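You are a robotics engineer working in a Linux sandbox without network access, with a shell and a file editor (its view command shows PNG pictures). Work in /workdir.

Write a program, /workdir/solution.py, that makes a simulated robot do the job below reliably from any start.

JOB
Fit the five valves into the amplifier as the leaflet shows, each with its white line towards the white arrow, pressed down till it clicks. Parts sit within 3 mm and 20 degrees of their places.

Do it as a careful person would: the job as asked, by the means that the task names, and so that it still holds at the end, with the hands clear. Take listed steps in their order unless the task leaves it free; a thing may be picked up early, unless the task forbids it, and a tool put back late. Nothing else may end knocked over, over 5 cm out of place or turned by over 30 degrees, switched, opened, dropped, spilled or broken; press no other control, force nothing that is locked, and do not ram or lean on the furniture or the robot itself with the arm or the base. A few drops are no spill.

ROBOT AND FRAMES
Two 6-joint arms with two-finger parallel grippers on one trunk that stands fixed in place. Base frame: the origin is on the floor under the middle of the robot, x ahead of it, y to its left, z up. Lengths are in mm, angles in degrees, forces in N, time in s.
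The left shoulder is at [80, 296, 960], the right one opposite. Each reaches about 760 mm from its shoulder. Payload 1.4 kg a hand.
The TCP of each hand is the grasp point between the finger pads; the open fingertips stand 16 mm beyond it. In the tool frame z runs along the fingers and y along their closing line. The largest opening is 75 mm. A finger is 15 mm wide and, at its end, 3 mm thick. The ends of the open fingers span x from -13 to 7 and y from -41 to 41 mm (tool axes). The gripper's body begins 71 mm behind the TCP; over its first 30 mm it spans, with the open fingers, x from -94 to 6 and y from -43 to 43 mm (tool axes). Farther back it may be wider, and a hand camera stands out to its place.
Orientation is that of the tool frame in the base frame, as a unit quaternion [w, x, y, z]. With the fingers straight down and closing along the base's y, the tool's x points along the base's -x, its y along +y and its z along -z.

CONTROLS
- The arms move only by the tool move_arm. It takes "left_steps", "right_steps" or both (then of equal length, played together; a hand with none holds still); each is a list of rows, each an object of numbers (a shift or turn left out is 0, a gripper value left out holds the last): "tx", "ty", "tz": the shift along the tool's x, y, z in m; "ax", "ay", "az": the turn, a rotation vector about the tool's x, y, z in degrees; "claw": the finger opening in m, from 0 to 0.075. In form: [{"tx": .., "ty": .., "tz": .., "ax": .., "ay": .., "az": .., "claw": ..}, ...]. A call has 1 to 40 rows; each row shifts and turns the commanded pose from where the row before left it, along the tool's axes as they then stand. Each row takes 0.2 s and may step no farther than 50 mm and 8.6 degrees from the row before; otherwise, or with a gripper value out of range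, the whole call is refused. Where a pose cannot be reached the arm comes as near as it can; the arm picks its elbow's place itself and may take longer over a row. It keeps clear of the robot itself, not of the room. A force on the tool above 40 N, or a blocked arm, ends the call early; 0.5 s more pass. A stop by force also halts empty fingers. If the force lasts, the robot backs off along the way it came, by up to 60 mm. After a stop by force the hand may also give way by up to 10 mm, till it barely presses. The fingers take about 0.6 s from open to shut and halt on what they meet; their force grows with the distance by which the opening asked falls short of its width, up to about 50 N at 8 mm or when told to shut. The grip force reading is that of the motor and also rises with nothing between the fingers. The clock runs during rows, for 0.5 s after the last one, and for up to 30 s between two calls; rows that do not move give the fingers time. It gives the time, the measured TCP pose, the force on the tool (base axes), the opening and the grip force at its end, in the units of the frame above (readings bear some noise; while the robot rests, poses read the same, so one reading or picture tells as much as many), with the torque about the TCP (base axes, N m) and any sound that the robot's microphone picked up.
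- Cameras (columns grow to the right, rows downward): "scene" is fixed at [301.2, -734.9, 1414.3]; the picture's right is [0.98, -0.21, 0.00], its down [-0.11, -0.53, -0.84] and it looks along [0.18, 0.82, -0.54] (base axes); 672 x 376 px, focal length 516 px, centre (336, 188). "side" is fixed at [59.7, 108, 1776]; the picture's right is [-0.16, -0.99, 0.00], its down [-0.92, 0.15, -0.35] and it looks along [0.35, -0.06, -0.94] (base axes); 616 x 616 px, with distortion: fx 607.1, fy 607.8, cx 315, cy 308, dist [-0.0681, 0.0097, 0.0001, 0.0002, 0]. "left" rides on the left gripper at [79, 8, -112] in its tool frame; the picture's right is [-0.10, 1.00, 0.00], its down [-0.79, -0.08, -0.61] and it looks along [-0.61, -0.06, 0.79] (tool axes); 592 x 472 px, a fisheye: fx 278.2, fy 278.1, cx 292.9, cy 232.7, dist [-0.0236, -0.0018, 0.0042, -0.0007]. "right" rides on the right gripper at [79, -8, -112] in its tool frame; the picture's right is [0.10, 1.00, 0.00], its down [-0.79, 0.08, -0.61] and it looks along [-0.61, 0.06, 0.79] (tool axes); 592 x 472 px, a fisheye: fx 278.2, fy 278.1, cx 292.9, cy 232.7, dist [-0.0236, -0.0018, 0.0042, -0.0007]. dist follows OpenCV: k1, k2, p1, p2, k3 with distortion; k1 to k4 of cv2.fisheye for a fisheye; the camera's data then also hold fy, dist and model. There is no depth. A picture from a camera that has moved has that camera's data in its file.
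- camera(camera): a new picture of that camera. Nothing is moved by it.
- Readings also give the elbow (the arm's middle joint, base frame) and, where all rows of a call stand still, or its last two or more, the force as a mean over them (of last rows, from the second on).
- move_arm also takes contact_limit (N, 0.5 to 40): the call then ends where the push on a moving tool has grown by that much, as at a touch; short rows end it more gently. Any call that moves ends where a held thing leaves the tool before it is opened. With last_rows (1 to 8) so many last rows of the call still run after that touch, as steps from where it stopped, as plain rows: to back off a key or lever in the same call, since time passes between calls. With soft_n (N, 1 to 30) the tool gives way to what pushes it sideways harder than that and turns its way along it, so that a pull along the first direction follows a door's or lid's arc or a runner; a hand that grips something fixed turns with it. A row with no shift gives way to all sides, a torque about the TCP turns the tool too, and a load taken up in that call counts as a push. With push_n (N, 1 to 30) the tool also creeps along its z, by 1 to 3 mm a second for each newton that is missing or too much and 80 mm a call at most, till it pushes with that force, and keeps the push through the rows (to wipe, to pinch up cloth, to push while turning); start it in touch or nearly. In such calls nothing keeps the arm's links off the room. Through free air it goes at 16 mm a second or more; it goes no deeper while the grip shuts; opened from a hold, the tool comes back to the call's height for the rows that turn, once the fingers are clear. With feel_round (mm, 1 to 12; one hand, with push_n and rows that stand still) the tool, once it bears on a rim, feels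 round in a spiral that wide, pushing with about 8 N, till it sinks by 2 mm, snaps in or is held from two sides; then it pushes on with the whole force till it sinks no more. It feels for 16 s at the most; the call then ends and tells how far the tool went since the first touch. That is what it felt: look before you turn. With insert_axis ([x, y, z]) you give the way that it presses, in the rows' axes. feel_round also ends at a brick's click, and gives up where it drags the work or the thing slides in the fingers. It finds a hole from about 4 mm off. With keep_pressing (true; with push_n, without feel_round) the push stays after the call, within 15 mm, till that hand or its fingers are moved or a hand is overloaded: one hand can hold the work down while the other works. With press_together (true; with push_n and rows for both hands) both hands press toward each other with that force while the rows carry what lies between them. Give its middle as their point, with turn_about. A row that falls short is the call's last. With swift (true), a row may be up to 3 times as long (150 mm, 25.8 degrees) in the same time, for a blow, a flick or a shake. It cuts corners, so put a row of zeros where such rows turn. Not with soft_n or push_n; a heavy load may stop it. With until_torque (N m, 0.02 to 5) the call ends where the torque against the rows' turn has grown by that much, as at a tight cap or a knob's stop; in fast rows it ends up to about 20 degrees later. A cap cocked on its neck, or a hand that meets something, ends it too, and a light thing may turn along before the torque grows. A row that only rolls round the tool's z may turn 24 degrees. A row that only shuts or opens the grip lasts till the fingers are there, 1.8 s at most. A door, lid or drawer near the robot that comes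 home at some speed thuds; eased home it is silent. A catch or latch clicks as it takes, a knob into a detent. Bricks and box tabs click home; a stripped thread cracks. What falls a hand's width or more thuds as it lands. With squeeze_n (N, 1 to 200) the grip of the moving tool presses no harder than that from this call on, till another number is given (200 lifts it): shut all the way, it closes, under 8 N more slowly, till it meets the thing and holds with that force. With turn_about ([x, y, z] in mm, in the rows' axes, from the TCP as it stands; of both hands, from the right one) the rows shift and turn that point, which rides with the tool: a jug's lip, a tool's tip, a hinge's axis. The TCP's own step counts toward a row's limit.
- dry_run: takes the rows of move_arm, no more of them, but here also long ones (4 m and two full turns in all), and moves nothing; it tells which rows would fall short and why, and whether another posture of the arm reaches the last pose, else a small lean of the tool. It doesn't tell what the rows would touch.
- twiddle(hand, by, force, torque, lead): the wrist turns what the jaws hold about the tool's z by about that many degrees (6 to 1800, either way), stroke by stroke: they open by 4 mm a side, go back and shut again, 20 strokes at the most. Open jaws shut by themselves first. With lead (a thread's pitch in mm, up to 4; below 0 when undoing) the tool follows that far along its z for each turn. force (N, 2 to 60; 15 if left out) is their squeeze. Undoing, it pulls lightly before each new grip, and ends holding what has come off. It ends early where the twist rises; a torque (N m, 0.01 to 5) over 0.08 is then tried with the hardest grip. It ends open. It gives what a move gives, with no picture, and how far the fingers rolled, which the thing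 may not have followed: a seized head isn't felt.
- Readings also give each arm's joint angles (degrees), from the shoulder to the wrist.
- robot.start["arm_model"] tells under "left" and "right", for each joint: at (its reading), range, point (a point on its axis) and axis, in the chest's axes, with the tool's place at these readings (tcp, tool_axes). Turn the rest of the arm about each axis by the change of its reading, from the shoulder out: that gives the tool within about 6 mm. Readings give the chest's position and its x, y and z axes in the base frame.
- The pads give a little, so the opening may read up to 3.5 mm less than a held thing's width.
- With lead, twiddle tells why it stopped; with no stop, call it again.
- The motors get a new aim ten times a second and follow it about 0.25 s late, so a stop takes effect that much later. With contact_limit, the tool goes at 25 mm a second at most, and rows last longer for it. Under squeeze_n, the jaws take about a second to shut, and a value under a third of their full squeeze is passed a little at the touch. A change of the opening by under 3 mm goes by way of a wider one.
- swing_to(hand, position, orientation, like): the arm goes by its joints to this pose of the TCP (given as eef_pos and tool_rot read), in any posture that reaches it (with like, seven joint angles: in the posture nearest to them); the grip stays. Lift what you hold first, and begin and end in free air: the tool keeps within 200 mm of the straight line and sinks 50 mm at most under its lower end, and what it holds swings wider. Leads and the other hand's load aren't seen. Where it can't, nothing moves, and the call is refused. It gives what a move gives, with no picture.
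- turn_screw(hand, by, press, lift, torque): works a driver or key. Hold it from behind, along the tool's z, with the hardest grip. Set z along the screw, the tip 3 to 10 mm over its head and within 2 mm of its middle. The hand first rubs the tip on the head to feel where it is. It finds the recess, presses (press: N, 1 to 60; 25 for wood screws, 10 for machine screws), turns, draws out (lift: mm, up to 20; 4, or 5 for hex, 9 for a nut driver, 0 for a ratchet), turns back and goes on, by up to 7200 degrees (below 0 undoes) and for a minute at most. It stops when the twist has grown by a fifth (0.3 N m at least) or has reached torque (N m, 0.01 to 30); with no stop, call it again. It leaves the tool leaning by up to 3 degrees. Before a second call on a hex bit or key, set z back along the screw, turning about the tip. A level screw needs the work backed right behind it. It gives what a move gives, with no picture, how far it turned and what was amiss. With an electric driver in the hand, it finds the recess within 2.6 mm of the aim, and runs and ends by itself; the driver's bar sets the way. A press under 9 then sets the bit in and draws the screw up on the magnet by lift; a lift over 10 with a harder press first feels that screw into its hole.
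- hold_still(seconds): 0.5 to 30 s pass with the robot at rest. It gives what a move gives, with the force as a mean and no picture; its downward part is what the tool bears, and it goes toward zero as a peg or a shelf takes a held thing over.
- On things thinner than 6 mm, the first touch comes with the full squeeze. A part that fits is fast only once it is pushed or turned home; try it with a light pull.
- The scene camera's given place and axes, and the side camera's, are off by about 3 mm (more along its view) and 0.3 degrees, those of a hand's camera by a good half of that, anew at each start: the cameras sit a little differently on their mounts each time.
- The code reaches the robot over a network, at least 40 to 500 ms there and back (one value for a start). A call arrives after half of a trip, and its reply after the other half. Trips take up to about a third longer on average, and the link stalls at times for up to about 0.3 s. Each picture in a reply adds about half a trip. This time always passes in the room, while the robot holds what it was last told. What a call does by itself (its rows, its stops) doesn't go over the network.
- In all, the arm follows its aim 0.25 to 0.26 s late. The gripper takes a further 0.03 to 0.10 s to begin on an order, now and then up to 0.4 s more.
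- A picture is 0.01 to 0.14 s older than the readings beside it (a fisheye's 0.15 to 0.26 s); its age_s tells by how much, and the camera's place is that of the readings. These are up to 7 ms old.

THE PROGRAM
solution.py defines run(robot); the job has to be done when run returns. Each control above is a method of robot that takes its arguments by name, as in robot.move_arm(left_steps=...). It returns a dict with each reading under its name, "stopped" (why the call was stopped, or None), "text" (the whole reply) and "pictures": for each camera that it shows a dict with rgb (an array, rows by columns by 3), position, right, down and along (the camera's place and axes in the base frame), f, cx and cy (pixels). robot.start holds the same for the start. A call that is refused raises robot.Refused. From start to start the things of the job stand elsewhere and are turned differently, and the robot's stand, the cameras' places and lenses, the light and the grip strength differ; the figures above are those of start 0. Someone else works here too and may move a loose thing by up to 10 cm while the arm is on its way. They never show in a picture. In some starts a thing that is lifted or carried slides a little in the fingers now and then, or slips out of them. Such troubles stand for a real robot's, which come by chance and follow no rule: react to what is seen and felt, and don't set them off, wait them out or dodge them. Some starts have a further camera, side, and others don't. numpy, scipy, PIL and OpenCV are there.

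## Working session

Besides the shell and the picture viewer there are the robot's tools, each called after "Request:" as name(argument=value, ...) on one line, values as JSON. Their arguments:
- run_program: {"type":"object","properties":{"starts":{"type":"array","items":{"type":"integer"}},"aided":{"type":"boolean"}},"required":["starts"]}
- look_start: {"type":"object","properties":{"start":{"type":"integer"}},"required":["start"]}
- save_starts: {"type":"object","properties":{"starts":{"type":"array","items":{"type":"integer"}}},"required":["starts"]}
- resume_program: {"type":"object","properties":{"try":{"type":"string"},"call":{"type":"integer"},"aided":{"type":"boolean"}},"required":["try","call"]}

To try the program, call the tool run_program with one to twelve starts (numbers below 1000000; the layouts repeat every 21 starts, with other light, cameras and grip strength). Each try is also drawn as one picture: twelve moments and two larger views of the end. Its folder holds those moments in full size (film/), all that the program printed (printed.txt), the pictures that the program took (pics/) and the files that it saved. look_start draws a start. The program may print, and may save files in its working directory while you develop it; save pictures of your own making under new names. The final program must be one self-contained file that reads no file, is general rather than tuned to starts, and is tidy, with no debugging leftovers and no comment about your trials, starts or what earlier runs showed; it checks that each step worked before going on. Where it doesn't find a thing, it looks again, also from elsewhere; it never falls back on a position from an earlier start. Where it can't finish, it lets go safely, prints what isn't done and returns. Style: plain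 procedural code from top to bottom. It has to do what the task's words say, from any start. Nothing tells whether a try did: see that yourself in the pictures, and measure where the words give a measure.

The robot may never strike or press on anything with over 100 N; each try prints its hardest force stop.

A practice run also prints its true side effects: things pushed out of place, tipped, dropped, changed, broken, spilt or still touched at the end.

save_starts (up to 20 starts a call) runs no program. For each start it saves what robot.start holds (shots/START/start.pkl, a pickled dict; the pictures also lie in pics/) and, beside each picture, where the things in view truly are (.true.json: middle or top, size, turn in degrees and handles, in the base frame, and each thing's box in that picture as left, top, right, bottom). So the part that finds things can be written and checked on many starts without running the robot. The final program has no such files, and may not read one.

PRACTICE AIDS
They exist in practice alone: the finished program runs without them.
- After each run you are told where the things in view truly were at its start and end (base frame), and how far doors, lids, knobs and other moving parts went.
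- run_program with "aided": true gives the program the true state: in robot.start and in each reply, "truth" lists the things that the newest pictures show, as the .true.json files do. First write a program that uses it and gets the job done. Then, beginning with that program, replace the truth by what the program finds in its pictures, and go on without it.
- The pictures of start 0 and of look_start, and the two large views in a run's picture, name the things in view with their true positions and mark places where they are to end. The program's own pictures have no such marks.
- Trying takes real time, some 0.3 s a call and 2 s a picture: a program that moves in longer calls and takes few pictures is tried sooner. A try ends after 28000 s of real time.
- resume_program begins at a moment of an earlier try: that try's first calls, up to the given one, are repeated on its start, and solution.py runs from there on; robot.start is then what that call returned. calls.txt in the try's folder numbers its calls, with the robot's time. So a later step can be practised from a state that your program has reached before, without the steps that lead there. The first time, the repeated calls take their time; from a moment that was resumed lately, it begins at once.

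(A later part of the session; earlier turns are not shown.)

Request:
run_program(starts=[286,287,288,289,290,292,293,295,296,299,300,312])

```text
start 286: the program ran to its end; ended at 785 s after 453 calls; force stops 0; side effects: none; picture: runs/042_start286/film.png
truly, at the start (base frame, mm): small preamp valve middle [360.0, 79.0, 809.0], turned -70.0 degrees; small preamp valve middle [370.0, 189.0, 809.0], turned -125.0 degrees; brown based power valve middle [488.0, 300.0, 803.0], turned 32.0 degrees; brown based power valve middle [570.0, 243.0, 803.0], turned 94.0 degrees; tall rectifier valve middle [551.0, 112.0, 814.0], turned -49.0 degrees; valve rack middle [410.0, 133.0, 774.0], turned -95.0 degrees; valve amplifier middle [550.0, -150.0, 815.0], turned -90.0 degrees; memory stick middle [595.0, 335.0, 764.0], turned 70.0 degrees; computer mouse middle [147.0, 593.0, 783.0], turned 8.0 degrees
truly, at the end (base frame, mm): small preamp valve middle [527.0, -50.0, 841.0], turned -88.0 degrees; small preamp valve middle [527.0, -92.0, 841.0], turned -88.0 degrees; brown based power valve middle [527.0, -194.0, 857.0], turned -89.0 degrees; brown based power valve middle [527.0, -142.0, 857.0], turned -90.0 degrees; tall rectifier valve middle [527.0, -247.0, 867.0], turned -91.0 degrees; echo pedal footswitch middle [594.0, -485.0, 806.0], slid to -0.0 (shut 0.0, open 2.0); computer mouse middle [147.0, 593.0, 783.0], turned 8.0 degrees; drive pedal footswitch middle [594.0, -365.0, 806.0], slid to -0.0 (shut 0.0, open 2.0); memory stick middle [595.0, 335.0, 764.0], turned 70.0 degrees; echo pedal middle [630.0, -485.0, 778.0], turned -90.0 degrees; drive pedal middle [630.0, -365.0, 778.0], turned -90.0 degrees; valve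 rack middle [410.0, 133.0, 774.0], turned -95.0 degrees; echo time knob middle [666.0, -468.0, 803.0], turned to 135.0 degrees (shut 0.0, open 270.0); echo mix knob middle [666.0, -502.0, 803.0], turned to 135.0 degrees (shut 0.0, open 270.0); drive tone knob middle [666.0, -382.0, 803.0], turned to 135.0 degrees (shut 0.0, open 270.0); drive gain knob middle [666.0, -348.0, 803.0], turned to 135.0 degrees (shut 0.0, open 270.0)
truly, parts that move: mouse button slides from 0 (shut) to 1 (open) mm: -0 at the start, -0 to -0 on the way, -0 at the end; scroll wheel turns from 0 (shut) to 360 (open) degrees: 0 at the start, 0 to 0 on the way, 0 at the end; drive pedal footswitch slides from 0 (shut) to 2 (open) mm: -0 at the start, -0 to -0 on the way, -0 at the end; drive gain knob turns from 0 (shut) to 270 (open) degrees: 135 at the start, 135 to 135 on the way, 135 at the end; drive tone knob turns from 0 (shut) to 270 (open) degrees: 135 at the start, 135 to 135 on the way, 135 at the end; echo pedal footswitch slides from 0 (shut) to 2 (open) mm: -0 at the start, -0 to -0 on the way, -0 at the end; echo time knob turns from 0 (shut) to 270 (open) degrees: 135 at the start, 135 to 135 on the way, 135 at the end; echo mix knob turns from 0 (shut) to 270 (open) degrees: 135 at the start, 135 to 135 on the way, 135 at the end
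All five valves have clicked home.

start 287: the program ran to its end; ended at 799 s after 456 calls; force stops 0; side effects: none; picture: runs/042_start287/film.png
truly, at the start (base frame, mm): small preamp valve middle [363.0, 175.0, 809.0], turned -73.0 degrees; small preamp valve middle [378.0, 284.0, 809.0], turned -128.0 degrees; brown based power valve middle [387.0, 348.0, 803.0], turned -78.0 degrees; brown based power valve middle [479.0, 376.0, 803.0], turned 103.0 degrees; tall rectifier valve middle [558.0, 268.0, 814.0], turned -149.0 degrees; drive pedal footswitch middle [594.0, -315.0, 806.0], slid to -0.0 (shut 0.0, open 2.0); echo pedal footswitch middle [594.0, -435.0, 806.0], slid to -0.0 (shut 0.0, open 2.0); drive pedal middle [630.0, -315.0, 778.0], turned -90.0 degrees; valve rack middle [415.0, 227.0, 774.0], turned -98.0 degrees; valve amplifier middle [550.0, -100.0, 815.0], turned -90.0 degrees; drive gain knob middle [666.0, -298.0, 803.0], turned to 135.0 degrees (shut 0.0, open 270.0); drive tone knob middle [666.0, -332.0, 803.0], turned to 135.0 degrees (shut 0.0, open 270.0); echo pedal middle [630.0, -435.0, 778.0], turned -90.0 degrees; echo time knob middle [666.0, -418.0, 803.0], turned to 135.0 degrees (shut 0.0, open 270.0); echo mix knob middle [666.0, -452.0, 803.0], turned to 135.0 degrees (shut 0.0, open 270.0); patch lead plug middle [699.0, -331.0, 778.0], turned -90.0 degrees
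truly, at the end (base frame, mm): small preamp valve middle [527.0, 0.0, 841.0], turned -89.0 degrees; small preamp valve middle [527.0, -42.0, 842.0], turned -94.0 degrees; brown based power valve middle [527.0, -92.0, 857.0], turned -90.0 degrees; brown based power valve middle [527.0, -144.0, 856.0], turned -89.0 degrees; tall rectifier valve middle [528.0, -197.0, 867.0], turned -91.0 degrees; valve rack middle [415.0, 227.0, 774.0], turned -98.0 degrees; echo pedal footswitch middle [594.0, -435.0, 806.0], slid to -0.0 (shut 0.0, open 2.0); memory stick middle [595.0, 385.0, 764.0], turned 70.0 degrees; drive pedal footswitch middle [594.0, -315.0, 806.0], slid to -0.0 (shut 0.0, open 2.0); computer mouse middle [147.0, 643.0, 783.0], turned 8.0 degrees; mouse button middle [135.0, 666.0, 794.0], slid to -0.0 (shut 0.0, open 1.0); echo pedal middle [630.0, -435.0, 778.0], turned -90.0 degrees; echo mix knob middle [666.0, -452.0, 803.0], turned to 135.0 degrees (shut 0.0, open 270.0); echo time knob middle [666.0, -418.0, 803.0], turned to 135.0 degrees (shut 0.0, open 270.0); drive pedal middle [630.0, -315.0, 778.0], turned -90.0 degrees; drive tone knob middle [666.0, -332.0, 803.0], turned to 135.0 degrees (shut 0.0, open 270.0)
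truly, parts that move: drive pedal footswitch slides from 0 (shut) to 2 (open) mm: -0 at the start, -0 to -0 on the way, -0 at the end; echo pedal footswitch slides from 0 (shut) to 2 (open) mm: -0 at the start, -0 to -0 on the way, -0 at the end; drive gain knob turns from 0 (shut) to 270 (open) degrees: 135 at the start, 135 to 135 on the way, 135 at the end; drive tone knob turns from 0 (shut) to 270 (open) degrees: 135 at the start, 135 to 135 on the way, 135 at the end; echo time knob turns from 0 (shut) to 270 (open) degrees: 135 at the start, 135 to 135 on the way, 135 at the end; echo mix knob turns from 0 (shut) to 270 (open) degrees: 135 at the start, 135 to 135 on the way, 135 at the end; mouse button slides from 0 (shut) to 1 (open) mm: -0 at the start, -0 to -0 on the way, -0 at the end; scroll wheel turns from 0 (shut) to 360 (open) degrees: 0 at the start, 0 to 0 on the way, 0 at the end
All five valves have clicked home.

start 288: the program ran to its end; ended at 695 s after 393 calls; force stops 0; side effects: none; picture: runs/042_start288/film.png
truly, at the start (base frame, mm): small preamp valve middle [481.0, 139.0, 809.0], turned -67.0 degrees; small preamp valve middle [485.0, 249.0, 809.0], turned -122.0 degrees; brown based power valve middle [434.0, 173.0, 803.0], turned 142.0 degrees; brown based power valve middle [550.0, 48.0, 803.0], turned -66.0 degrees; tall rectifier valve middle [414.0, 23.0, 814.0], turned 45.0 degrees; computer mouse middle [147.0, 593.0, 783.0], turned 8.0 degrees; mouse button middle [135.0, 616.0, 794.0], slid to -0.0 (shut 0.0, open 1.0); scroll wheel middle [147.0, 629.0, 786.0], turned to 0.0 degrees (shut 0.0, open 360.0); forward arrow key middle [15.0, 564.0, 769.0], slid to -0.0 (shut 0.0,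 open 2.0); second shift key middle [7.0, 582.0, 770.0], slid to -0.0 (shut 0.0, open 2.0); down arrow key middle [-3.0, 563.0, 769.0], slid to -0.0 (shut 0.0, open 2.0); enter key middle [1.0, 600.0, 772.0], slid to -0.0 (shut 0.0, open 2.0); hash key middle [6.0, 618.0, 773.0], slid to -0.0 (shut 0.0, open 2.0); back arrow key middle [-21.0, 561.0, 769.0], slid to -0.0 (shut 0.0, open 2.0); up arrow key middle [-18.0, 580.0, 770.0], slid to -0.0 (shut 0.0, open 2.0); backspace key middle [0.0, 636.0, 774.0], slid to -0.0 (shut 0.0, open 2.0)
truly, at the end (base frame, mm): small preamp valve middle [527.0, -50.0, 841.0], turned -94.0 degrees; small preamp valve middle [526.0, -92.0, 842.0], turned -92.0 degrees; brown based power valve middle [527.0, -194.0, 857.0], turned -90.0 degrees; brown based power valve middle [527.0, -142.0, 857.0], turned -90.0 degrees; tall rectifier valve middle [527.0, -247.0, 867.0], turned -88.0 degrees; computer mouse middle [147.0, 593.0, 783.0], turned 8.0 degrees; echo pedal footswitch middle [594.0, -485.0, 806.0], slid to -0.0 (shut 0.0, open 2.0); drive pedal footswitch middle [594.0, -365.0, 806.0], slid to -0.0 (shut 0.0, open 2.0); memory stick middle [595.0, 335.0, 764.0], turned 70.0 degrees; echo pedal middle [630.0, -485.0, 778.0], turned -90.0 degrees; valve rack middle [528.0, 196.0, 774.0], turned -92.0 degrees; drive pedal middle [630.0, -365.0, 778.0], turned -90.0 degrees; echo time knob middle [666.0, -468.0, 803.0], turned to 135.0 degrees (shut 0.0, open 270.0); echo mix knob middle [666.0, -502.0, 803.0], turned to 135.0 degrees (shut 0.0, open 270.0); drive tone knob middle [666.0, -382.0, 803.0], turned to 135.0 degrees (shut 0.0, open 270.0); drive gain knob middle [666.0, -348.0, 803.0], turned to 135.0 degrees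 (shut 0.0, open 270.0)
truly, parts that move: mouse button slides from 0 (shut) to 1 (open) mm: -0 at the start, -0 to -0 on the way, -0 at the end; scroll wheel turns from 0 (shut) to 360 (open) degrees: 0 at the start, 0 to 0 on the way, 0 at the end; forward arrow key slides from 0 (shut) to 2 (open) mm: -0 at the start, -0 to -0 on the way, -0 at the end; second shift key slides from 0 (shut) to 2 (open) mm: -0 at the start, -0 to -0 on the way, -0 at the end; down arrow key slides from 0 (shut) to 2 (open) mm: -0 at the start, -0 to -0 on the way, -0 at the end; enter key slides from 0 (shut) to 2 (open) mm: -0 at the start, -0 to -0 on the way, -0 at the end; hash key slides from 0 (shut) to 2 (open) mm: -0 at the start, -0 to -0 on the way, -0 at the end; back arrow key slides from 0 (shut) to 2 (open) mm: -0 at the start, -0 to -0 on the way, -0 at the end
All five valves have clicked home.

start 289: the program ran to its end; ended at 659 s after 383 calls; force stops 0; side effects: none; picture: runs/042_start289/film.png
truly, at the start (base frame, mm): small preamp valve middle [426.0, 185.0, 809.0], turned -75.0 degrees; small preamp valve middle [445.0, 293.0, 809.0], turned -130.0 degrees; brown based power valve middle [334.0, 233.0, 803.0], turned -3.0 degrees; brown based power valve middle [448.0, 70.0, 803.0], turned -68.0 degrees; tall rectifier valve middle [560.0, 109.0, 814.0], turned -80.0 degrees; valve rack middle [481.0, 234.0, 774.0], turned -100.0 degrees; valve amplifier middle [550.0, -100.0, 815.0], turned -90.0 degrees; memory stick middle [595.0, 385.0, 764.0], turned 70.0 degrees
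truly, at the end (base frame, mm): small preamp valve middle [527.0, 0.0, 842.0], turned -90.0 degrees; small preamp valve middle [528.0, -42.0, 841.0], turned -92.0 degrees; brown based power valve middle [527.0, -144.0, 857.0], turned -89.0 degrees; brown based power valve middle [527.0, -92.0, 857.0], turned -90.0 degrees; tall rectifier valve middle [527.0, -197.0, 867.0], turned -90.0 degrees; echo pedal footswitch middle [594.0, -435.0, 806.0], slid to -0.0 (shut 0.0, open 2.0); valve rack middle [481.0, 234.0, 774.0], turned -100.0 degrees; computer mouse middle [147.0, 643.0, 783.0], turned 8.0 degrees; drive pedal footswitch middle [594.0, -315.0, 806.0], slid to -0.0 (shut 0.0, open 2.0); memory stick middle [595.0, 385.0, 764.0], turned 70.0 degrees; echo pedal middle [630.0, -435.0, 778.0], turned -90.0 degrees; echo mix knob middle [666.0, -452.0, 803.0], turned to 135.0 degrees (shut 0.0, open 270.0); echo time knob middle [666.0, -418.0, 803.0], turned to 135.0 degrees (shut 0.0, open 270.0); drive pedal middle [630.0, -315.0, 778.0], turned -90.0 degrees; drive tone knob middle [666.0, -332.0, 803.0], turned to 135.0 degrees (shut 0.0, open 270.0); drive gain knob middle [666.0, -298.0, 803.0], turned to 135.0 degrees (shut 0.0, open 270.0)
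truly, parts that move: drive pedal footswitch slides from 0 (shut) to 2 (open) mm: -0 at the start, -0 to -0 on the way, -0 at the end; drive gain knob turns from 0 (shut) to 270 (open) degrees: 135 at the start, 135 to 135 on the way, 135 at the end; drive tone knob turns from 0 (shut) to 270 (open) degrees: 135 at the start, 135 to 135 on the way, 135 at the end; echo pedal footswitch slides from 0 (shut) to 2 (open) mm: -0 at the start, -0 to -0 on the way, -0 at the end; echo time knob turns from 0 (shut) to 270 (open) degrees: 135 at the start, 135 to 135 on the way, 135 at the end; echo mix knob turns from 0 (shut) to 270 (open) degrees: 135 at the start, 135 to 135 on the way, 135 at the end; top pedestal drawer slides from 0 (shut) to 455 (open) mm: 0 at the start, 0 to 0 on the way, 0 at the end
All five valves have clicked home.

start 290: the program ran to its end; ended at 1058 s after 488 calls; force stops 0; side effects: none; picture: runs/042_start290/film.png
truly, at the start (base frame, mm): small preamp valve middle [388.0, 174.0, 809.0], turned -77.0 degrees; small preamp valve middle [410.0, 282.0, 809.0], turned -132.0 degrees; brown based power valve middle [535.0, 207.0, 803.0], turned 84.0 degrees; brown based power valve middle [517.0, 121.0, 803.0], turned 177.0 degrees; tall rectifier valve middle [420.0, 41.0, 814.0], turned 164.0 degrees; mouse button middle [135.0, 616.0, 794.0], slid to -0.0 (shut 0.0, open 1.0); computer mouse middle [147.0, 593.0, 783.0], turned 8.0 degrees; scroll wheel middle [147.0, 629.0, 786.0], turned to 0.0 degrees (shut 0.0, open 360.0); forward arrow key middle [15.0, 564.0, 769.0], slid to -0.0 (shut 0.0, open 2.0); second shift key middle [7.0, 582.0, 770.0], slid to -0.0 (shut 0.0, open 2.0); down arrow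 key middle [-3.0, 563.0, 769.0], slid to -0.0 (shut 0.0, open 2.0); enter key middle [1.0, 600.0, 772.0], slid to -0.0 (shut 0.0, open 2.0); hash key middle [6.0, 618.0, 773.0], slid to -0.0 (shut 0.0, open 2.0); back arrow key middle [-21.0, 561.0, 769.0], slid to -0.0 (shut 0.0, open 2.0); up arrow key middle [-18.0, 580.0, 770.0], slid to -0.0 (shut 0.0, open 2.0); backspace key middle [0.0, 636.0, 774.0], slid to -0.0 (shut 0.0, open 2.0)
truly, at the end (base frame, mm): small preamp valve middle [527.0, -50.0, 841.0], turned -86.0 degrees; small preamp valve middle [527.0, -92.0, 841.0], turned -90.0 degrees; brown based power valve middle [527.0, -194.0, 857.0], turned -89.0 degrees; brown based power valve middle [526.0, -142.0, 857.0], turned -89.0 degrees; tall rectifier valve middle [528.0, -247.0, 867.0], turned -90.0 degrees; computer mouse middle [147.0, 593.0, 783.0], turned 8.0 degrees; mouse button middle [135.0, 616.0, 794.0], slid to -0.0 (shut 0.0, open 1.0); valve rack middle [444.0, 222.0, 774.0], turned -102.0 degrees; echo pedal footswitch middle [594.0, -485.0, 806.0], slid to -0.0 (shut 0.0, open 2.0); scroll wheel middle [147.0, 629.0, 786.0], turned to 0.0 degrees (shut 0.0, open 360.0); drive pedal footswitch middle [594.0, -365.0, 806.0], slid to -0.0 (shut 0.0, open 2.0); memory stick middle [595.0, 335.0, 764.0], turned 70.0 degrees; echo pedal middle [630.0, -485.0, 778.0], turned -90.0 degrees; drive pedal middle [630.0, -365.0, 778.0], turned -90.0 degrees; echo time knob middle [666.0, -468.0, 803.0], turned to 135.0 degrees (shut 0.0, open 270.0); echo mix knob middle [666.0, -502.0, 803.0], turned to 135.0 degrees (shut 0.0, open 270.0)
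truly, parts that move: mouse button slides from 0 (shut) to 1 (open) mm: -0 at the start, -0 to -0 on the way, -0 at the end; scroll wheel turns from 0 (shut) to 360 (open) degrees: 0 at the start, 0 to 0 on the way, 0 at the end; forward arrow key slides from 0 (shut) to 2 (open) mm: -0 at the start, -0 to -0 on the way, -0 at the end; second shift key slides from 0 (shut) to 2 (open) mm: -0 at the start, -0 to -0 on the way, -0 at the end; down arrow key slides from 0 (shut) to 2 (open) mm: -0 at the start, -0 to -0 on the way, -0 at the end; enter key slides from 0 (shut) to 2 (open) mm: -0 at the start, -0 to -0 on the way, -0 at the end; hash key slides from 0 (shut) to 2 (open) mm: -0 at the start, -0 to -0 on the way, -0 at the end; back arrow key slides from 0 (shut) to 2 (open) mm: -0 at the start, -0 to -0 on the way, -0 at the end
All five valves have clicked home.

start 292: the program ran to its end; ended at 800 s after 466 calls; force stops 0; side effects: none; picture: runs/042_start292/film.png
truly, at the start (base frame, mm): small preamp valve middle [468.0, 116.0, 809.0], turned -51.0 degrees; small preamp valve middle [442.0, 223.0, 809.0], turned -106.0 degrees; brown based power valve middle [327.0, 245.0, 803.0], turned 172.0 degrees; brown based power valve middle [339.0, 130.0, 803.0], turned 63.0 degrees; tall rectifier valve middle [399.0, 286.0, 814.0], turned -140.0 degrees; drive pedal footswitch middle [594.0, -315.0, 806.0], slid to -0.0 (shut 0.0, open 2.0); echo pedal footswitch middle [594.0, -435.0, 806.0], slid to -0.0 (shut 0.0, open 2.0); drive pedal middle [630.0, -315.0, 778.0], turned -90.0 degrees; valve amplifier middle [550.0, -100.0, 815.0], turned -90.0 degrees; drive gain knob middle [666.0, -298.0, 803.0], turned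 to 135.0 degrees (shut 0.0, open 270.0); drive tone knob middle [666.0, -332.0, 803.0], turned to 135.0 degrees (shut 0.0, open 270.0); echo pedal middle [630.0, -435.0, 778.0], turned -90.0 degrees; echo time knob middle [666.0, -418.0, 803.0], turned to 135.0 degrees (shut 0.0, open 270.0); echo mix knob middle [666.0, -452.0, 803.0], turned to 135.0 degrees (shut 0.0, open 270.0); patch lead plug middle [699.0, -331.0, 778.0], turned -90.0 degrees; valve rack middle [498.0, 183.0, 774.0], turned -76.0 degrees
truly, at the end (base frame, mm): small preamp valve middle [527.0, 0.0, 841.0], turned -89.0 degrees; small preamp valve middle [527.0, -42.0, 842.0], turned -91.0 degrees; brown based power valve middle [526.0, -144.0, 857.0], turned -89.0 degrees; brown based power valve middle [527.0, -92.0, 857.0], turned -90.0 degrees; tall rectifier valve middle [527.0, -197.0, 867.0], turned -91.0 degrees; memory stick middle [595.0, 385.0, 764.0], turned 70.0 degrees; valve rack middle [498.0, 183.0, 774.0], turned -76.0 degrees; drive pedal footswitch middle [594.0, -315.0, 806.0], slid to -0.0 (shut 0.0, open 2.0); computer mouse middle [147.0, 643.0, 783.0], turned 8.0 degrees; echo pedal middle [630.0, -435.0, 778.0], turned -90.0 degrees; echo mix knob middle [666.0, -452.0, 803.0], turned to 135.0 degrees (shut 0.0, open 270.0); echo time knob middle [666.0, -418.0, 803.0], turned to 135.0 degrees (shut 0.0, open 270.0); drive pedal middle [630.0, -315.0, 778.0], turned -90.0 degrees; guitar pick middle [680.0, 449.0, 760.0], turned 0.0 degrees; drive tone knob middle [666.0, -332.0, 803.0], turned to 135.0 degrees (shut 0.0, open 270.0); drive gain knob middle [666.0, -298.0, 803.0], turned to 135.0 degrees (shut 0.0, open 270.0)
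truly, parts that move: drive pedal footswitch slides from 0 (shut) to 2 (open) mm: -0 at the start, -0 to -0 on the way, -0 at the end; echo pedal footswitch slides from 0 (shut) to 2 (open) mm: -0 at the start, -0 to -0 on the way, -0 at the end; drive gain knob turns from 0 (shut) to 270 (open) degrees: 135 at the start, 135 to 135 on the way, 135 at the end; drive tone knob turns from 0 (shut) to 270 (open) degrees: 135 at the start, 135 to 135 on the way, 135 at the end; echo time knob turns from 0 (shut) to 270 (open) degrees: 135 at the start, 135 to 135 on the way, 135 at the end; echo mix knob turns from 0 (shut) to 270 (open) degrees: 135 at the start, 135 to 135 on the way, 135 at the end; mouse button slides from 0 (shut) to 1 (open) mm: -0 at the start, -0 to -0 on the way, -0 at the end; scroll wheel turns from 0 (shut) to 360 (open) degrees: 0 at the start, 0 to 0 on the way, 0 at the end
All five valves have clicked home.

start 293: the program ran to its end; ended at 1036 s after 518 calls; force stops 0; side effects: none; picture: runs/042_start293/film.png
truly, at the start (base frame, mm): small preamp valve middle [397.0, 117.0, 809.0], turned -65.0 degrees; small preamp valve middle [397.0, 227.0, 809.0], turned -120.0 degrees; brown based power valve middle [570.0, 202.0, 803.0], turned 17.0 degrees; brown based power valve middle [548.0, 294.0, 803.0], turned 106.0 degrees; tall rectifier valve middle [330.0, 140.0, 814.0], turned 125.0 degrees; valve rack middle [442.0, 175.0, 774.0], turned -90.0 degrees; memory stick middle [595.0, 335.0, 764.0], turned 70.0 degrees; valve amplifier middle [550.0, -150.0, 815.0], turned -90.0 degrees; computer mouse middle [147.0, 593.0, 783.0], turned 8.0 degrees
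truly, at the end (base frame, mm): small preamp valve middle [526.0, -50.0, 841.0], turned -87.0 degrees; small preamp valve middle [527.0, -92.0, 841.0], turned -89.0 degrees; brown based power valve middle [527.0, -142.0, 857.0], turned -91.0 degrees; brown based power valve middle [526.0, -194.0, 857.0], turned -90.0 degrees; tall rectifier valve middle [527.0, -247.0, 867.0], turned -90.0 degrees; computer mouse middle [147.0, 593.0, 783.0], turned 8.0 degrees; drive pedal footswitch middle [594.0, -365.0, 806.0], slid to -0.0 (shut 0.0, open 2.0); memory stick middle [595.0, 335.0, 764.0], turned 70.0 degrees; valve rack middle [442.0, 175.0, 774.0], turned -90.0 degrees; echo pedal middle [630.0, -485.0, 778.0], turned -90.0 degrees; drive pedal middle [630.0, -365.0, 778.0], turned -90.0 degrees; echo time knob middle [666.0, -468.0, 803.0], turned to 135.0 degrees (shut 0.0, open 270.0); echo mix knob middle [666.0, -502.0, 803.0], turned to 135.0 degrees (shut 0.0, open 270.0); drive tone knob middle [666.0, -382.0, 803.0], turned to 135.0 degrees (shut 0.0, open 270.0); drive gain knob middle [666.0, -348.0, 803.0], turned to 135.0 degrees (shut 0.0, open 270.0); valve amplifier middle [550.0, -150.0, 815.0], turned -90.0 degrees
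truly, parts that move: mouse button slides from 0 (shut) to 1 (open) mm: -0 at the start, -0 to -0 on the way, -0 at the end; scroll wheel turns from 0 (shut) to 360 (open) degrees: 0 at the start, 0 to 0 on the way, 0 at the end; drive pedal footswitch slides from 0 (shut) to 2 (open) mm: -0 at the start, -0 to -0 on the way, -0 at the end; drive gain knob turns from 0 (shut) to 270 (open) degrees: 135 at the start, 135 to 135 on the way, 135 at the end; drive tone knob turns from 0 (shut) to 270 (open) degrees: 135 at the start, 135 to 135 on the way, 135 at the end; echo pedal footswitch slides from 0 (shut) to 2 (open) mm: -0 at the start, -0 to -0 on the way, -0 at the end; echo time knob turns from 0 (shut) to 270 (open) degrees: 135 at the start, 135 to 135 on the way, 135 at the end; echo mix knob turns from 0 (shut) to 270 (open) degrees: 135 at the start, 135 to 135 on the way, 135 at the end
All five valves have clicked home.

start 295: the program ran to its end; ended at 914 s after 464 calls; force stops 0; side effects: none; picture: runs/042_start295/film.png
truly, at the start (base frame, mm): small preamp valve middle [387.0, 138.0, 809.0], turned -65.0 degrees; small preamp valve middle [386.0, 248.0, 809.0], turned -120.0 degrees; brown based power valve middle [333.0, 313.0, 803.0], turned 63.0 degrees; brown based power valve middle [317.0, 138.0, 803.0], turned 95.0 degrees; tall rectifier valve middle [565.0, 172.0, 814.0], turned -140.0 degrees; drive pedal footswitch middle [594.0, -315.0, 806.0], slid to -0.0 (shut 0.0, open 2.0); echo pedal footswitch middle [594.0, -435.0, 806.0], slid to -0.0 (shut 0.0, open 2.0); drive pedal middle [630.0, -315.0, 778.0], turned -90.0 degrees; valve amplifier middle [550.0, -100.0, 815.0], turned -90.0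 degrees; valve rack middle [431.0, 196.0, 774.0], turned -90.0 degrees; drive gain knob middle [666.0, -298.0, 803.0], turned to 135.0 degrees (shut 0.0, open 270.0); drive tone knob middle [666.0, -332.0, 803.0], turned to 135.0 degrees (shut 0.0, open 270.0); echo pedal middle [630.0, -435.0, 778.0], turned -90.0 degrees; echo time knob middle [666.0, -418.0, 803.0], turned to 135.0 degrees (shut 0.0, open 270.0); echo mix knob middle [666.0, -452.0, 803.0], turned to 135.0 degrees (shut 0.0, open 270.0); patch lead plug middle [699.0, -331.0, 778.0], turned -90.0 degrees
truly, at the end (base frame, mm): small preamp valve middle [527.0, 0.0, 841.0], turned -89.0 degrees; small preamp valve middle [527.0, -43.0, 841.0], turned -92.0 degrees; brown based power valve middle [526.0, -144.0, 857.0], turned -90.0 degrees; brown based power valve middle [527.0, -92.0, 857.0], turned -89.0 degrees; tall rectifier valve middle [526.0, -197.0, 867.0], turned -90.0 degrees; echo pedal footswitch middle [594.0, -435.0, 806.0], slid to -0.0 (shut 0.0, open 2.0); drive pedal footswitch middle [594.0, -315.0, 806.0], slid to -0.0 (shut 0.0, open 2.0); valve rack middle [431.0, 196.0, 774.0], turned -90.0 degrees; memory stick middle [595.0, 385.0, 764.0], turned 70.0 degrees; computer mouse middle [147.0, 643.0, 783.0], turned 8.0 degrees; echo pedal middle [630.0, -435.0, 778.0], turned -90.0 degrees; mouse button middle [135.0, 666.0, 794.0], slid to -0.0 (shut 0.0, open 1.0); echo mix knob middle [666.0, -452.0, 803.0], turned to 135.0 degrees (shut 0.0, open 270.0); echo time knob middle [666.0, -418.0, 803.0], turned to 135.0 degrees (shut 0.0, open 270.0); drive pedal middle [630.0, -315.0, 778.0], turned -90.0 degrees; drive tone knob middle [666.0, -332.0, 803.0], turned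 to 135.0 degrees (shut 0.0, open 270.0)
truly, parts that move: drive pedal footswitch slides from 0 (shut) to 2 (open) mm: -0 at the start, -0 to -0 on the way, -0 at the end; echo pedal footswitch slides from 0 (shut) to 2 (open) mm: -0 at the start, -0 to -0 on the way, -0 at the end; drive gain knob turns from 0 (shut) to 270 (open) degrees: 135 at the start, 135 to 135 on the way, 135 at the end; drive tone knob turns from 0 (shut) to 270 (open) degrees: 135 at the start, 135 to 135 on the way, 135 at the end; echo time knob turns from 0 (shut) to 270 (open) degrees: 135 at the start, 135 to 135 on the way, 135 at the end; echo mix knob turns from 0 (shut) to 270 (open) degrees: 135 at the start, 135 to 135 on the way, 135 at the end; mouse button slides from 0 (shut) to 1 (open) mm: -0 at the start, -0 to -0 on the way, -0 at the end
All five valves have clicked home.

start 296: the program ran to its end; ended at 840 s after 394 calls; force stops 0; side effects: none; picture: runs/042_start296/film.png
truly, at the start (base frame, mm): small preamp valve middle [426.0, 241.0, 809.0], turned -69.0 degrees; small preamp valve middle [435.0, 351.0, 809.0], turned -124.0 degrees; brown based power valve middle [600.0, 207.0, 803.0], turned -129.0 degrees; brown based power valve middle [391.0, 411.0, 803.0], turned -92.0 degrees; tall rectifier valve middle [497.0, 131.0, 814.0], turned 94.0 degrees; valve rack middle [476.0, 295.0, 774.0], turned -94.0 degrees; valve amplifier middle [600.0, -50.0, 815.0], turned -90.0 degrees; memory stick middle [645.0, 435.0, 764.0], turned 70.0 degrees
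truly, at the end (base frame, mm): small preamp valve middle [577.0, 50.0, 841.0], turned -94.0 degrees; small preamp valve middle [577.0, 8.0, 841.0], turned -87.0 degrees; brown based power valve middle [577.0, -41.0, 857.0], turned -90.0 degrees; brown based power valve middle [577.0, -94.0, 857.0], turned -89.0 degrees; tall rectifier valve middle [577.0, -147.0, 867.0], turned -91.0 degrees; valve rack middle [475.0, 295.0, 774.0], turned -94.0 degrees; computer mouse middle [197.0, 693.0, 783.0], turned 8.0 degrees; memory stick middle [645.0, 435.0, 764.0], turned 70.0 degrees; mouse button middle [185.0, 716.0, 794.0], slid to -0.0 (shut 0.0, open 1.0); drive pedal footswitch middle [644.0, -265.0, 806.0], slid to -0.0 (shut 0.0, open 2.0); echo pedal middle [680.0, -385.0, 778.0], turned -90.0 degrees
truly, parts that move: mouse button slides from 0 (shut) to 1 (open) mm: -0 at the start, -0 to -0 on the way, -0 at the end; scroll wheel turns from 0 (shut) to 360 (open) degrees: 0 at the start, 0 to 0 on the way, 0 at the end; forward arrow key slides from 0 (shut) to 2 (open) mm: -0 at the start, -0 to -0 on the way, -0 at the end; down arrow key slides from 0 (shut) to 2 (open) mm: -0 at the start, -0 to -0 on the way, -0 at the end; second shift key slides from 0 (shut) to 2 (open) mm: -0 at the start, -0 to -0 on the way, -0 at the end; drive pedal footswitch slides from 0 (shut) to 2 (open) mm: -0 at the start, -0 to -0 on the way, -0 at the end; drive gain knob turns from 0 (shut) to 270 (open) degrees: 135 at the start, 135 to 135 on the way, 135 at the end; drive tone knob turns from 0 (shut) to 270 (open) degrees: 135 at the start, 135 to 135 on the way, 135 at the end
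All five valves have clicked home.

start 299: the program ran to its end; ended at 933 s after 480 calls; force stops 0; side effects: none; picture: runs/042_start299/film.png
truly, at the start (base frame, mm): small preamp valve middle [399.0, 86.0, 809.0], turned -61.0 degrees; small preamp valve middle [392.0, 196.0, 809.0], turned -116.0 degrees; brown based power valve middle [359.0, 27.0, 803.0], turned -116.0 degrees; brown based power valve middle [558.0, 258.0, 804.0], turned -85.0 degrees; tall rectifier valve middle [575.0, 225.0, 780.0], turned 110.0 degrees; valve rack middle [441.0, 147.0, 774.0], turned -86.0 degrees; valve amplifier middle [550.0, -150.0, 815.0], turned -90.0 degrees; memory stick middle [595.0, 335.0, 764.0], turned 70.0 degrees
truly, at the end (base frame, mm): small preamp valve middle [527.0, -50.0, 841.0], turned -89.0 degrees; small preamp valve middle [527.0, -92.0, 841.0], turned -92.0 degrees; brown based power valve middle [527.0, -142.0, 857.0], turned -90.0 degrees; brown based power valve middle [527.0, -194.0, 856.0], turned -90.0 degrees; tall rectifier valve middle [528.0, -247.0, 867.0], turned -88.0 degrees; echo pedal footswitch middle [594.0, -485.0, 806.0], slid to -0.0 (shut 0.0, open 2.0); computer mouse middle [147.0, 593.0, 783.0], turned 8.0 degrees; drive pedal footswitch middle [594.0, -365.0, 806.0], slid to -0.0 (shut 0.0, open 2.0); memory stick middle [595.0, 335.0, 764.0], turned 70.0 degrees; valve rack middle [441.0, 147.0, 774.0], turned -86.0 degrees; echo pedal middle [630.0, -485.0, 778.0], turned -90.0 degrees; drive pedal middle [630.0, -365.0, 778.0], turned -90.0 degrees; echo time knob middle [666.0, -468.0, 803.0], turned to 135.0 degrees (shut 0.0, open 270.0); echo mix knob middle [666.0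, -502.0, 803.0], turned to 135.0 degrees (shut 0.0, open 270.0); drive tone knob middle [666.0, -382.0, 803.0], turned to 135.0 degrees (shut 0.0, open 270.0); drive gain knob middle [666.0, -348.0, 803.0], turned to 135.0 degrees (shut 0.0, open 270.0)
truly, parts that move: mouse button slides from 0 (shut) to 1 (open) mm: -0 at the start, -0 to -0 on the way, -0 at the end; scroll wheel turns from 0 (shut) to 360 (open) degrees: 0 at the start, 0 to 0 on the way, 0 at the end; drive pedal footswitch slides from 0 (shut) to 2 (open) mm: -0 at the start, -0 to -0 on the way, -0 at the end; drive gain knob turns from 0 (shut) to 270 (open) degrees: 135 at the start, 135 to 135 on the way, 135 at the end; drive tone knob turns from 0 (shut) to 270 (open) degrees: 135 at the start, 135 to 135 on the way, 135 at the end; echo pedal footswitch slides from 0 (shut) to 2 (open) mm: -0 at the start, -0 to -0 on the way, -0 at the end; echo time knob turns from 0 (shut) to 270 (open) degrees: 135 at the start, 135 to 135 on the way, 135 at the end; echo mix knob turns from 0 (shut) to 270 (open) degrees: 135 at the start, 135 to 135 on the way, 135 at the end
All five valves have clicked home.

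start 300: the program ran to its end; ended at 860 s after 502 calls; force stops 0; side effects: none; picture: runs/042_start300/film.png
truly, at the start (base frame, mm): small preamp valve middle [398.0, 205.0, 809.0], turned -69.0 degrees; small preamp valve middle [405.0, 315.0, 809.0], turned -124.0 degrees; brown based power valve middle [447.0, 374.0, 803.0], turned -111.0 degrees; brown based power valve middle [434.0, 82.0, 776.0], turned 178.0 degrees; tall rectifier valve middle [553.0, 310.0, 814.0], turned -152.0 degrees; drive pedal footswitch middle [644.0, -265.0, 806.0], slid to -0.0 (shut 0.0, open 2.0); echo pedal footswitch middle [644.0, -385.0, 806.0], slid to -0.0 (shut 0.0, open 2.0); computer mouse middle [197.0, 693.0, 783.0], turned 8.0 degrees; mouse button middle [185.0, 716.0, 794.0], slid to -0.0 (shut 0.0, open 1.0); forward arrow key middle [65.0, 664.0, 769.0], slid to -0.0 (shut 0.0, open 2.0); scroll wheel middle [197.0, 729.0, 786.0], turned to 0.0 degrees (shut 0.0, open 360.0); down arrow key middle [47.0, 663.0, 769.0], slid to -0.0 (shut 0.0, open 2.0); second shift key middle [57.0, 682.0, 770.0], slid to -0.0 (shut 0.0, open 2.0); drive pedal middle [680.0, -265.0, 778.0], turned -90.0 degrees; back arrow key middle [29.0, 661.0, 769.0], slid to -0.0 (shut 0.0, open 2.0); echo pedal middle [680.0, -385.0, 778.0], turned -90.0 degrees
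truly, at the end (base frame, mm): small preamp valve middle [577.0, 50.0, 841.0], turned -91.0 degrees; small preamp valve middle [577.0, 8.0, 841.0], turned -91.0 degrees; brown based power valve middle [577.0, -42.0, 857.0], turned -92.0 degrees; brown based power valve middle [577.0, -94.0, 857.0], turned -89.0 degrees; tall rectifier valve middle [577.0, -147.0, 867.0], turned -91.0 degrees; valve rack middle [446.0, 260.0, 774.0], turned -94.0 degrees; computer mouse middle [197.0, 693.0, 783.0], turned 8.0 degrees; echo pedal footswitch middle [644.0, -385.0, 806.0], slid to -0.0 (shut 0.0, open 2.0); memory stick middle [645.0, 435.0, 764.0], turned 70.0 degrees; drive pedal footswitch middle [644.0, -265.0, 806.0], slid to -0.0 (shut 0.0, open 2.0); echo pedal middle [680.0, -385.0, 778.0], turned -90.0 degrees; echo mix knob middle [716.0, -402.0, 803.0], turned to 135.0 degrees (shut 0.0, open 270.0); echo time knob middle [716.0, -368.0, 803.0], turned to 135.0 degrees (shut 0.0, open 270.0)
truly, parts that move: drive pedal footswitch slides from 0 (shut) to 2 (open) mm: -0 at the start, -0 to -0 on the way, -0 at the end; echo pedal footswitch slides from 0 (shut) to 2 (open) mm: -0 at the start, -0 to -0 on the way, -0 at the end; mouse button slides from 0 (shut) to 1 (open) mm: -0 at the start, -0 to -0 on the way, -0 at the end; forward arrow key slides from 0 (shut) to 2 (open) mm: -0 at the start, -0 to -0 on the way, -0 at the end; scroll wheel turns from 0 (shut) to 360 (open) degrees: 0 at the start, 0 to 0 on the way, 0 at the end; down arrow key slides from 0 (shut) to 2 (open) mm: -0 at the start, -0 to -0 on the way, -0 at the end; second shift key slides from 0 (shut) to 2 (open) mm: -0 at the start, -0 to -0 on the way, -0 at the end; back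 arrow key slides from 0 (shut) to 2 (open) mm: -0 at the start, -0 to -0 on the way, -0 at the end
All five valves have clicked home.

start 312: the program ran to its end; ended at 959 s after 581 calls; force stops 0; side effects: none; picture: runs/042_start312/film.png
truly, at the start (base frame, mm): small preamp valve middle [474.0, 148.0, 809.0], turned -76.0 degrees; small preamp valve middle [494.0, 256.0, 809.0], turned -131.0 degrees; brown based power valve middle [488.0, 318.0, 804.0], turned 48.0 degrees; brown based power valve middle [593.0, 64.0, 803.0], turned 34.0 degrees; tall rectifier valve middle [481.0, 39.0, 814.0], turned 129.0 degrees; mouse button middle [235.0, 616.0, 794.0], slid to -0.0 (shut 0.0, open 1.0); computer mouse middle [247.0, 593.0, 783.0], turned 8.0 degrees; scroll wheel middle [247.0, 629.0, 786.0], turned to 0.0 degrees (shut 0.0, open 360.0); forward arrow key middle [115.0, 564.0, 769.0], slid to -0.0 (shut 0.0, open 2.0); second shift key middle [107.0, 582.0, 770.0], slid to -0.0 (shut 0.0, open 2.0); down arrow key middle [97.0, 563.0, 769.0], slid to -0.0 (shut 0.0, open 2.0); enter key middle [101.0, 600.0, 772.0], slid to -0.0 (shut 0.0, open 2.0); back arrow key middle [79.0, 561.0, 769.0], slid to -0.0 (shut 0.0, open 2.0); hash key middle [106.0, 618.0, 773.0], slid to -0.0 (shut 0.0, open 2.0); up arrow key middle [82.0, 580.0, 770.0], slid to -0.0 (shut 0.0, open 2.0); menu key middle [60.0, 560.0, 769.0], slid to -0.0 (shut 0.0, open 2.0)
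truly, at the end (base frame, mm): small preamp valve middle [627.0, -50.0, 841.0], turned -90.0 degrees; small preamp valve middle [627.0, -92.0, 841.0], turned -90.0 degrees; brown based power valve middle [627.0, -194.0, 857.0], turned -89.0 degrees; brown based power valve middle [627.0, -142.0, 857.0], turned -89.0 degrees; tall rectifier valve middle [627.0, -247.0, 867.0], turned -90.0 degrees; computer mouse middle [247.0, 593.0, 783.0], turned 8.0 degrees; mouse button middle [235.0, 616.0, 794.0], slid to -0.0 (shut 0.0, open 1.0); forward arrow key middle [115.0, 564.0, 769.0], slid to -0.0 (shut 0.0, open 2.0); second shift key middle [107.0, 582.0, 770.0], slid to -0.0 (shut 0.0, open 2.0); down arrow key middle [97.0, 563.0, 769.0], slid to -0.0 (shut 0.0, open 2.0); enter key middle [101.0, 600.0, 772.0], slid to -0.0 (shut 0.0, open 2.0); back arrow key middle [79.0, 561.0, 769.0], slid to -0.0 (shut 0.0, open 2.0); hash key middle [106.0, 618.0, 773.0], slid to -0.0 (shut 0.0, open 2.0); up arrow key middle [82.0, 580.0, 770.0], slid to -0.0 (shut 0.0, open 2.0); menu key middle [60.0, 560.0, 769.0], slid to -0.0 (shut 0.0, open 2.0); backspace key middle [100.0, 636.0, 774.0], slid to -0.0 (shut 0.0, open 2.0)
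truly, parts that move: mouse button slides from 0 (shut) to 1 (open) mm: -0 at the start, -0 to -0 on the way, -0 at the end; scroll wheel turns from 0 (shut) to 360 (open) degrees: 0 at the start, 0 to 0 on the way, 0 at the end; forward arrow key slides from 0 (shut) to 2 (open) mm: -0 at the start, -0 to -0 on the way, -0 at the end; second shift key slides from 0 (shut) to 2 (open) mm: -0 at the start, -0 to -0 on the way, -0 at the end; down arrow key slides from 0 (shut) to 2 (open) mm: -0 at the start, -0 to -0 on the way, -0 at the end; enter key slides from 0 (shut) to 2 (open) mm: -0 at the start, -0 to -0 on the way, -0 at the end; back arrow key slides from 0 (shut) to 2 (open) mm: -0 at the start, -0 to -0 on the way, -0 at the end; hash key slides from 0 (shut) to 2 (open) mm: -0 at the start, -0 to -0 on the way, -0 at the end
All five valves have clicked home.
```

```bash
cd /workdir && cmp solution.py solution_v10_final.py && echo same && wc -l solution.py && ls runs | tail -15 && grep -c swing runs/042_*/calls.txt; for d in runs/042_*; do echo "== $d"; cat $d/printed.txt | tail -5; done; cat t89.py
```

```text
same
1533 solution.py
039_start291
040_start291
041_start291
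042_start286
042_start287
042_start288
042_start289
042_start290
042_start292
042_start293
042_start295
042_start296
042_start299
042_start300
042_start312
runs/042_start286/calls.txt:2
runs/042_start287/calls.txt:0
runs/042_start288/calls.txt:2
runs/042_start289/calls.txt:2
runs/042_start290/calls.txt:0
runs/042_start292/calls.txt:0
runs/042_start293/calls.txt:0
runs/042_start295/calls.txt:0
runs/042_start296/calls.txt:4
runs/042_start299/calls.txt:0
runs/042_start300/calls.txt:6
runs/042_start312/calls.txt:6
== runs/042_start286
All five valves have clicked home.
== runs/042_start287
All five valves have clicked home.
== runs/042_start288
All five valves have clicked home.
== runs/042_start289
All five valves have clicked home.
== runs/042_start290
All five valves have clicked home.
== runs/042_start292
All five valves have clicked home.
== runs/042_start293
All five valves have clicked home.
== runs/042_start295
All five valves have clicked home.
== runs/042_start296
All five valves have clicked home.
== runs/042_start299
All five valves have clicked home.
== runs/042_start300
All five valves have clicked home.
== runs/042_start312
All five valves have clicked home.
import glob,json,re,sys,numpy as np,os
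d=sys.argv[1]
C=[float(l.split()[1]) for l in open(f'runs/{d}/calls.txt') if 'camera' in l]
F=sorted((f for f in glob.glob(f'runs/{d}/pics/*.json') if not os.path.basename(f).startswith('000')),key=lambda f:int(os.path.basename(f).split('_')[0]))
runs=[]
for t,f in zip(C,F):
    j=json.load(open(f));p=np.array(j['position']);h=f.split('_')[-1][0];n=int(os.path.basename(f).split('_')[0])
    k='r' if h=='r' else 'l'
    if runs and (t-runs[-1][1]<14): runs[-1][1]=t;runs[-1][2].append((n,h,p))
    else: runs.append([t,t,[(n,h,p)]])
for a,b,P in runs:
    if a<float(sys.argv[2]): print('%d-%d'%(a,b),P[0][0],P[-1][0],''.join(x[1] for x in P),P[-1][2].round().astype(int))
```

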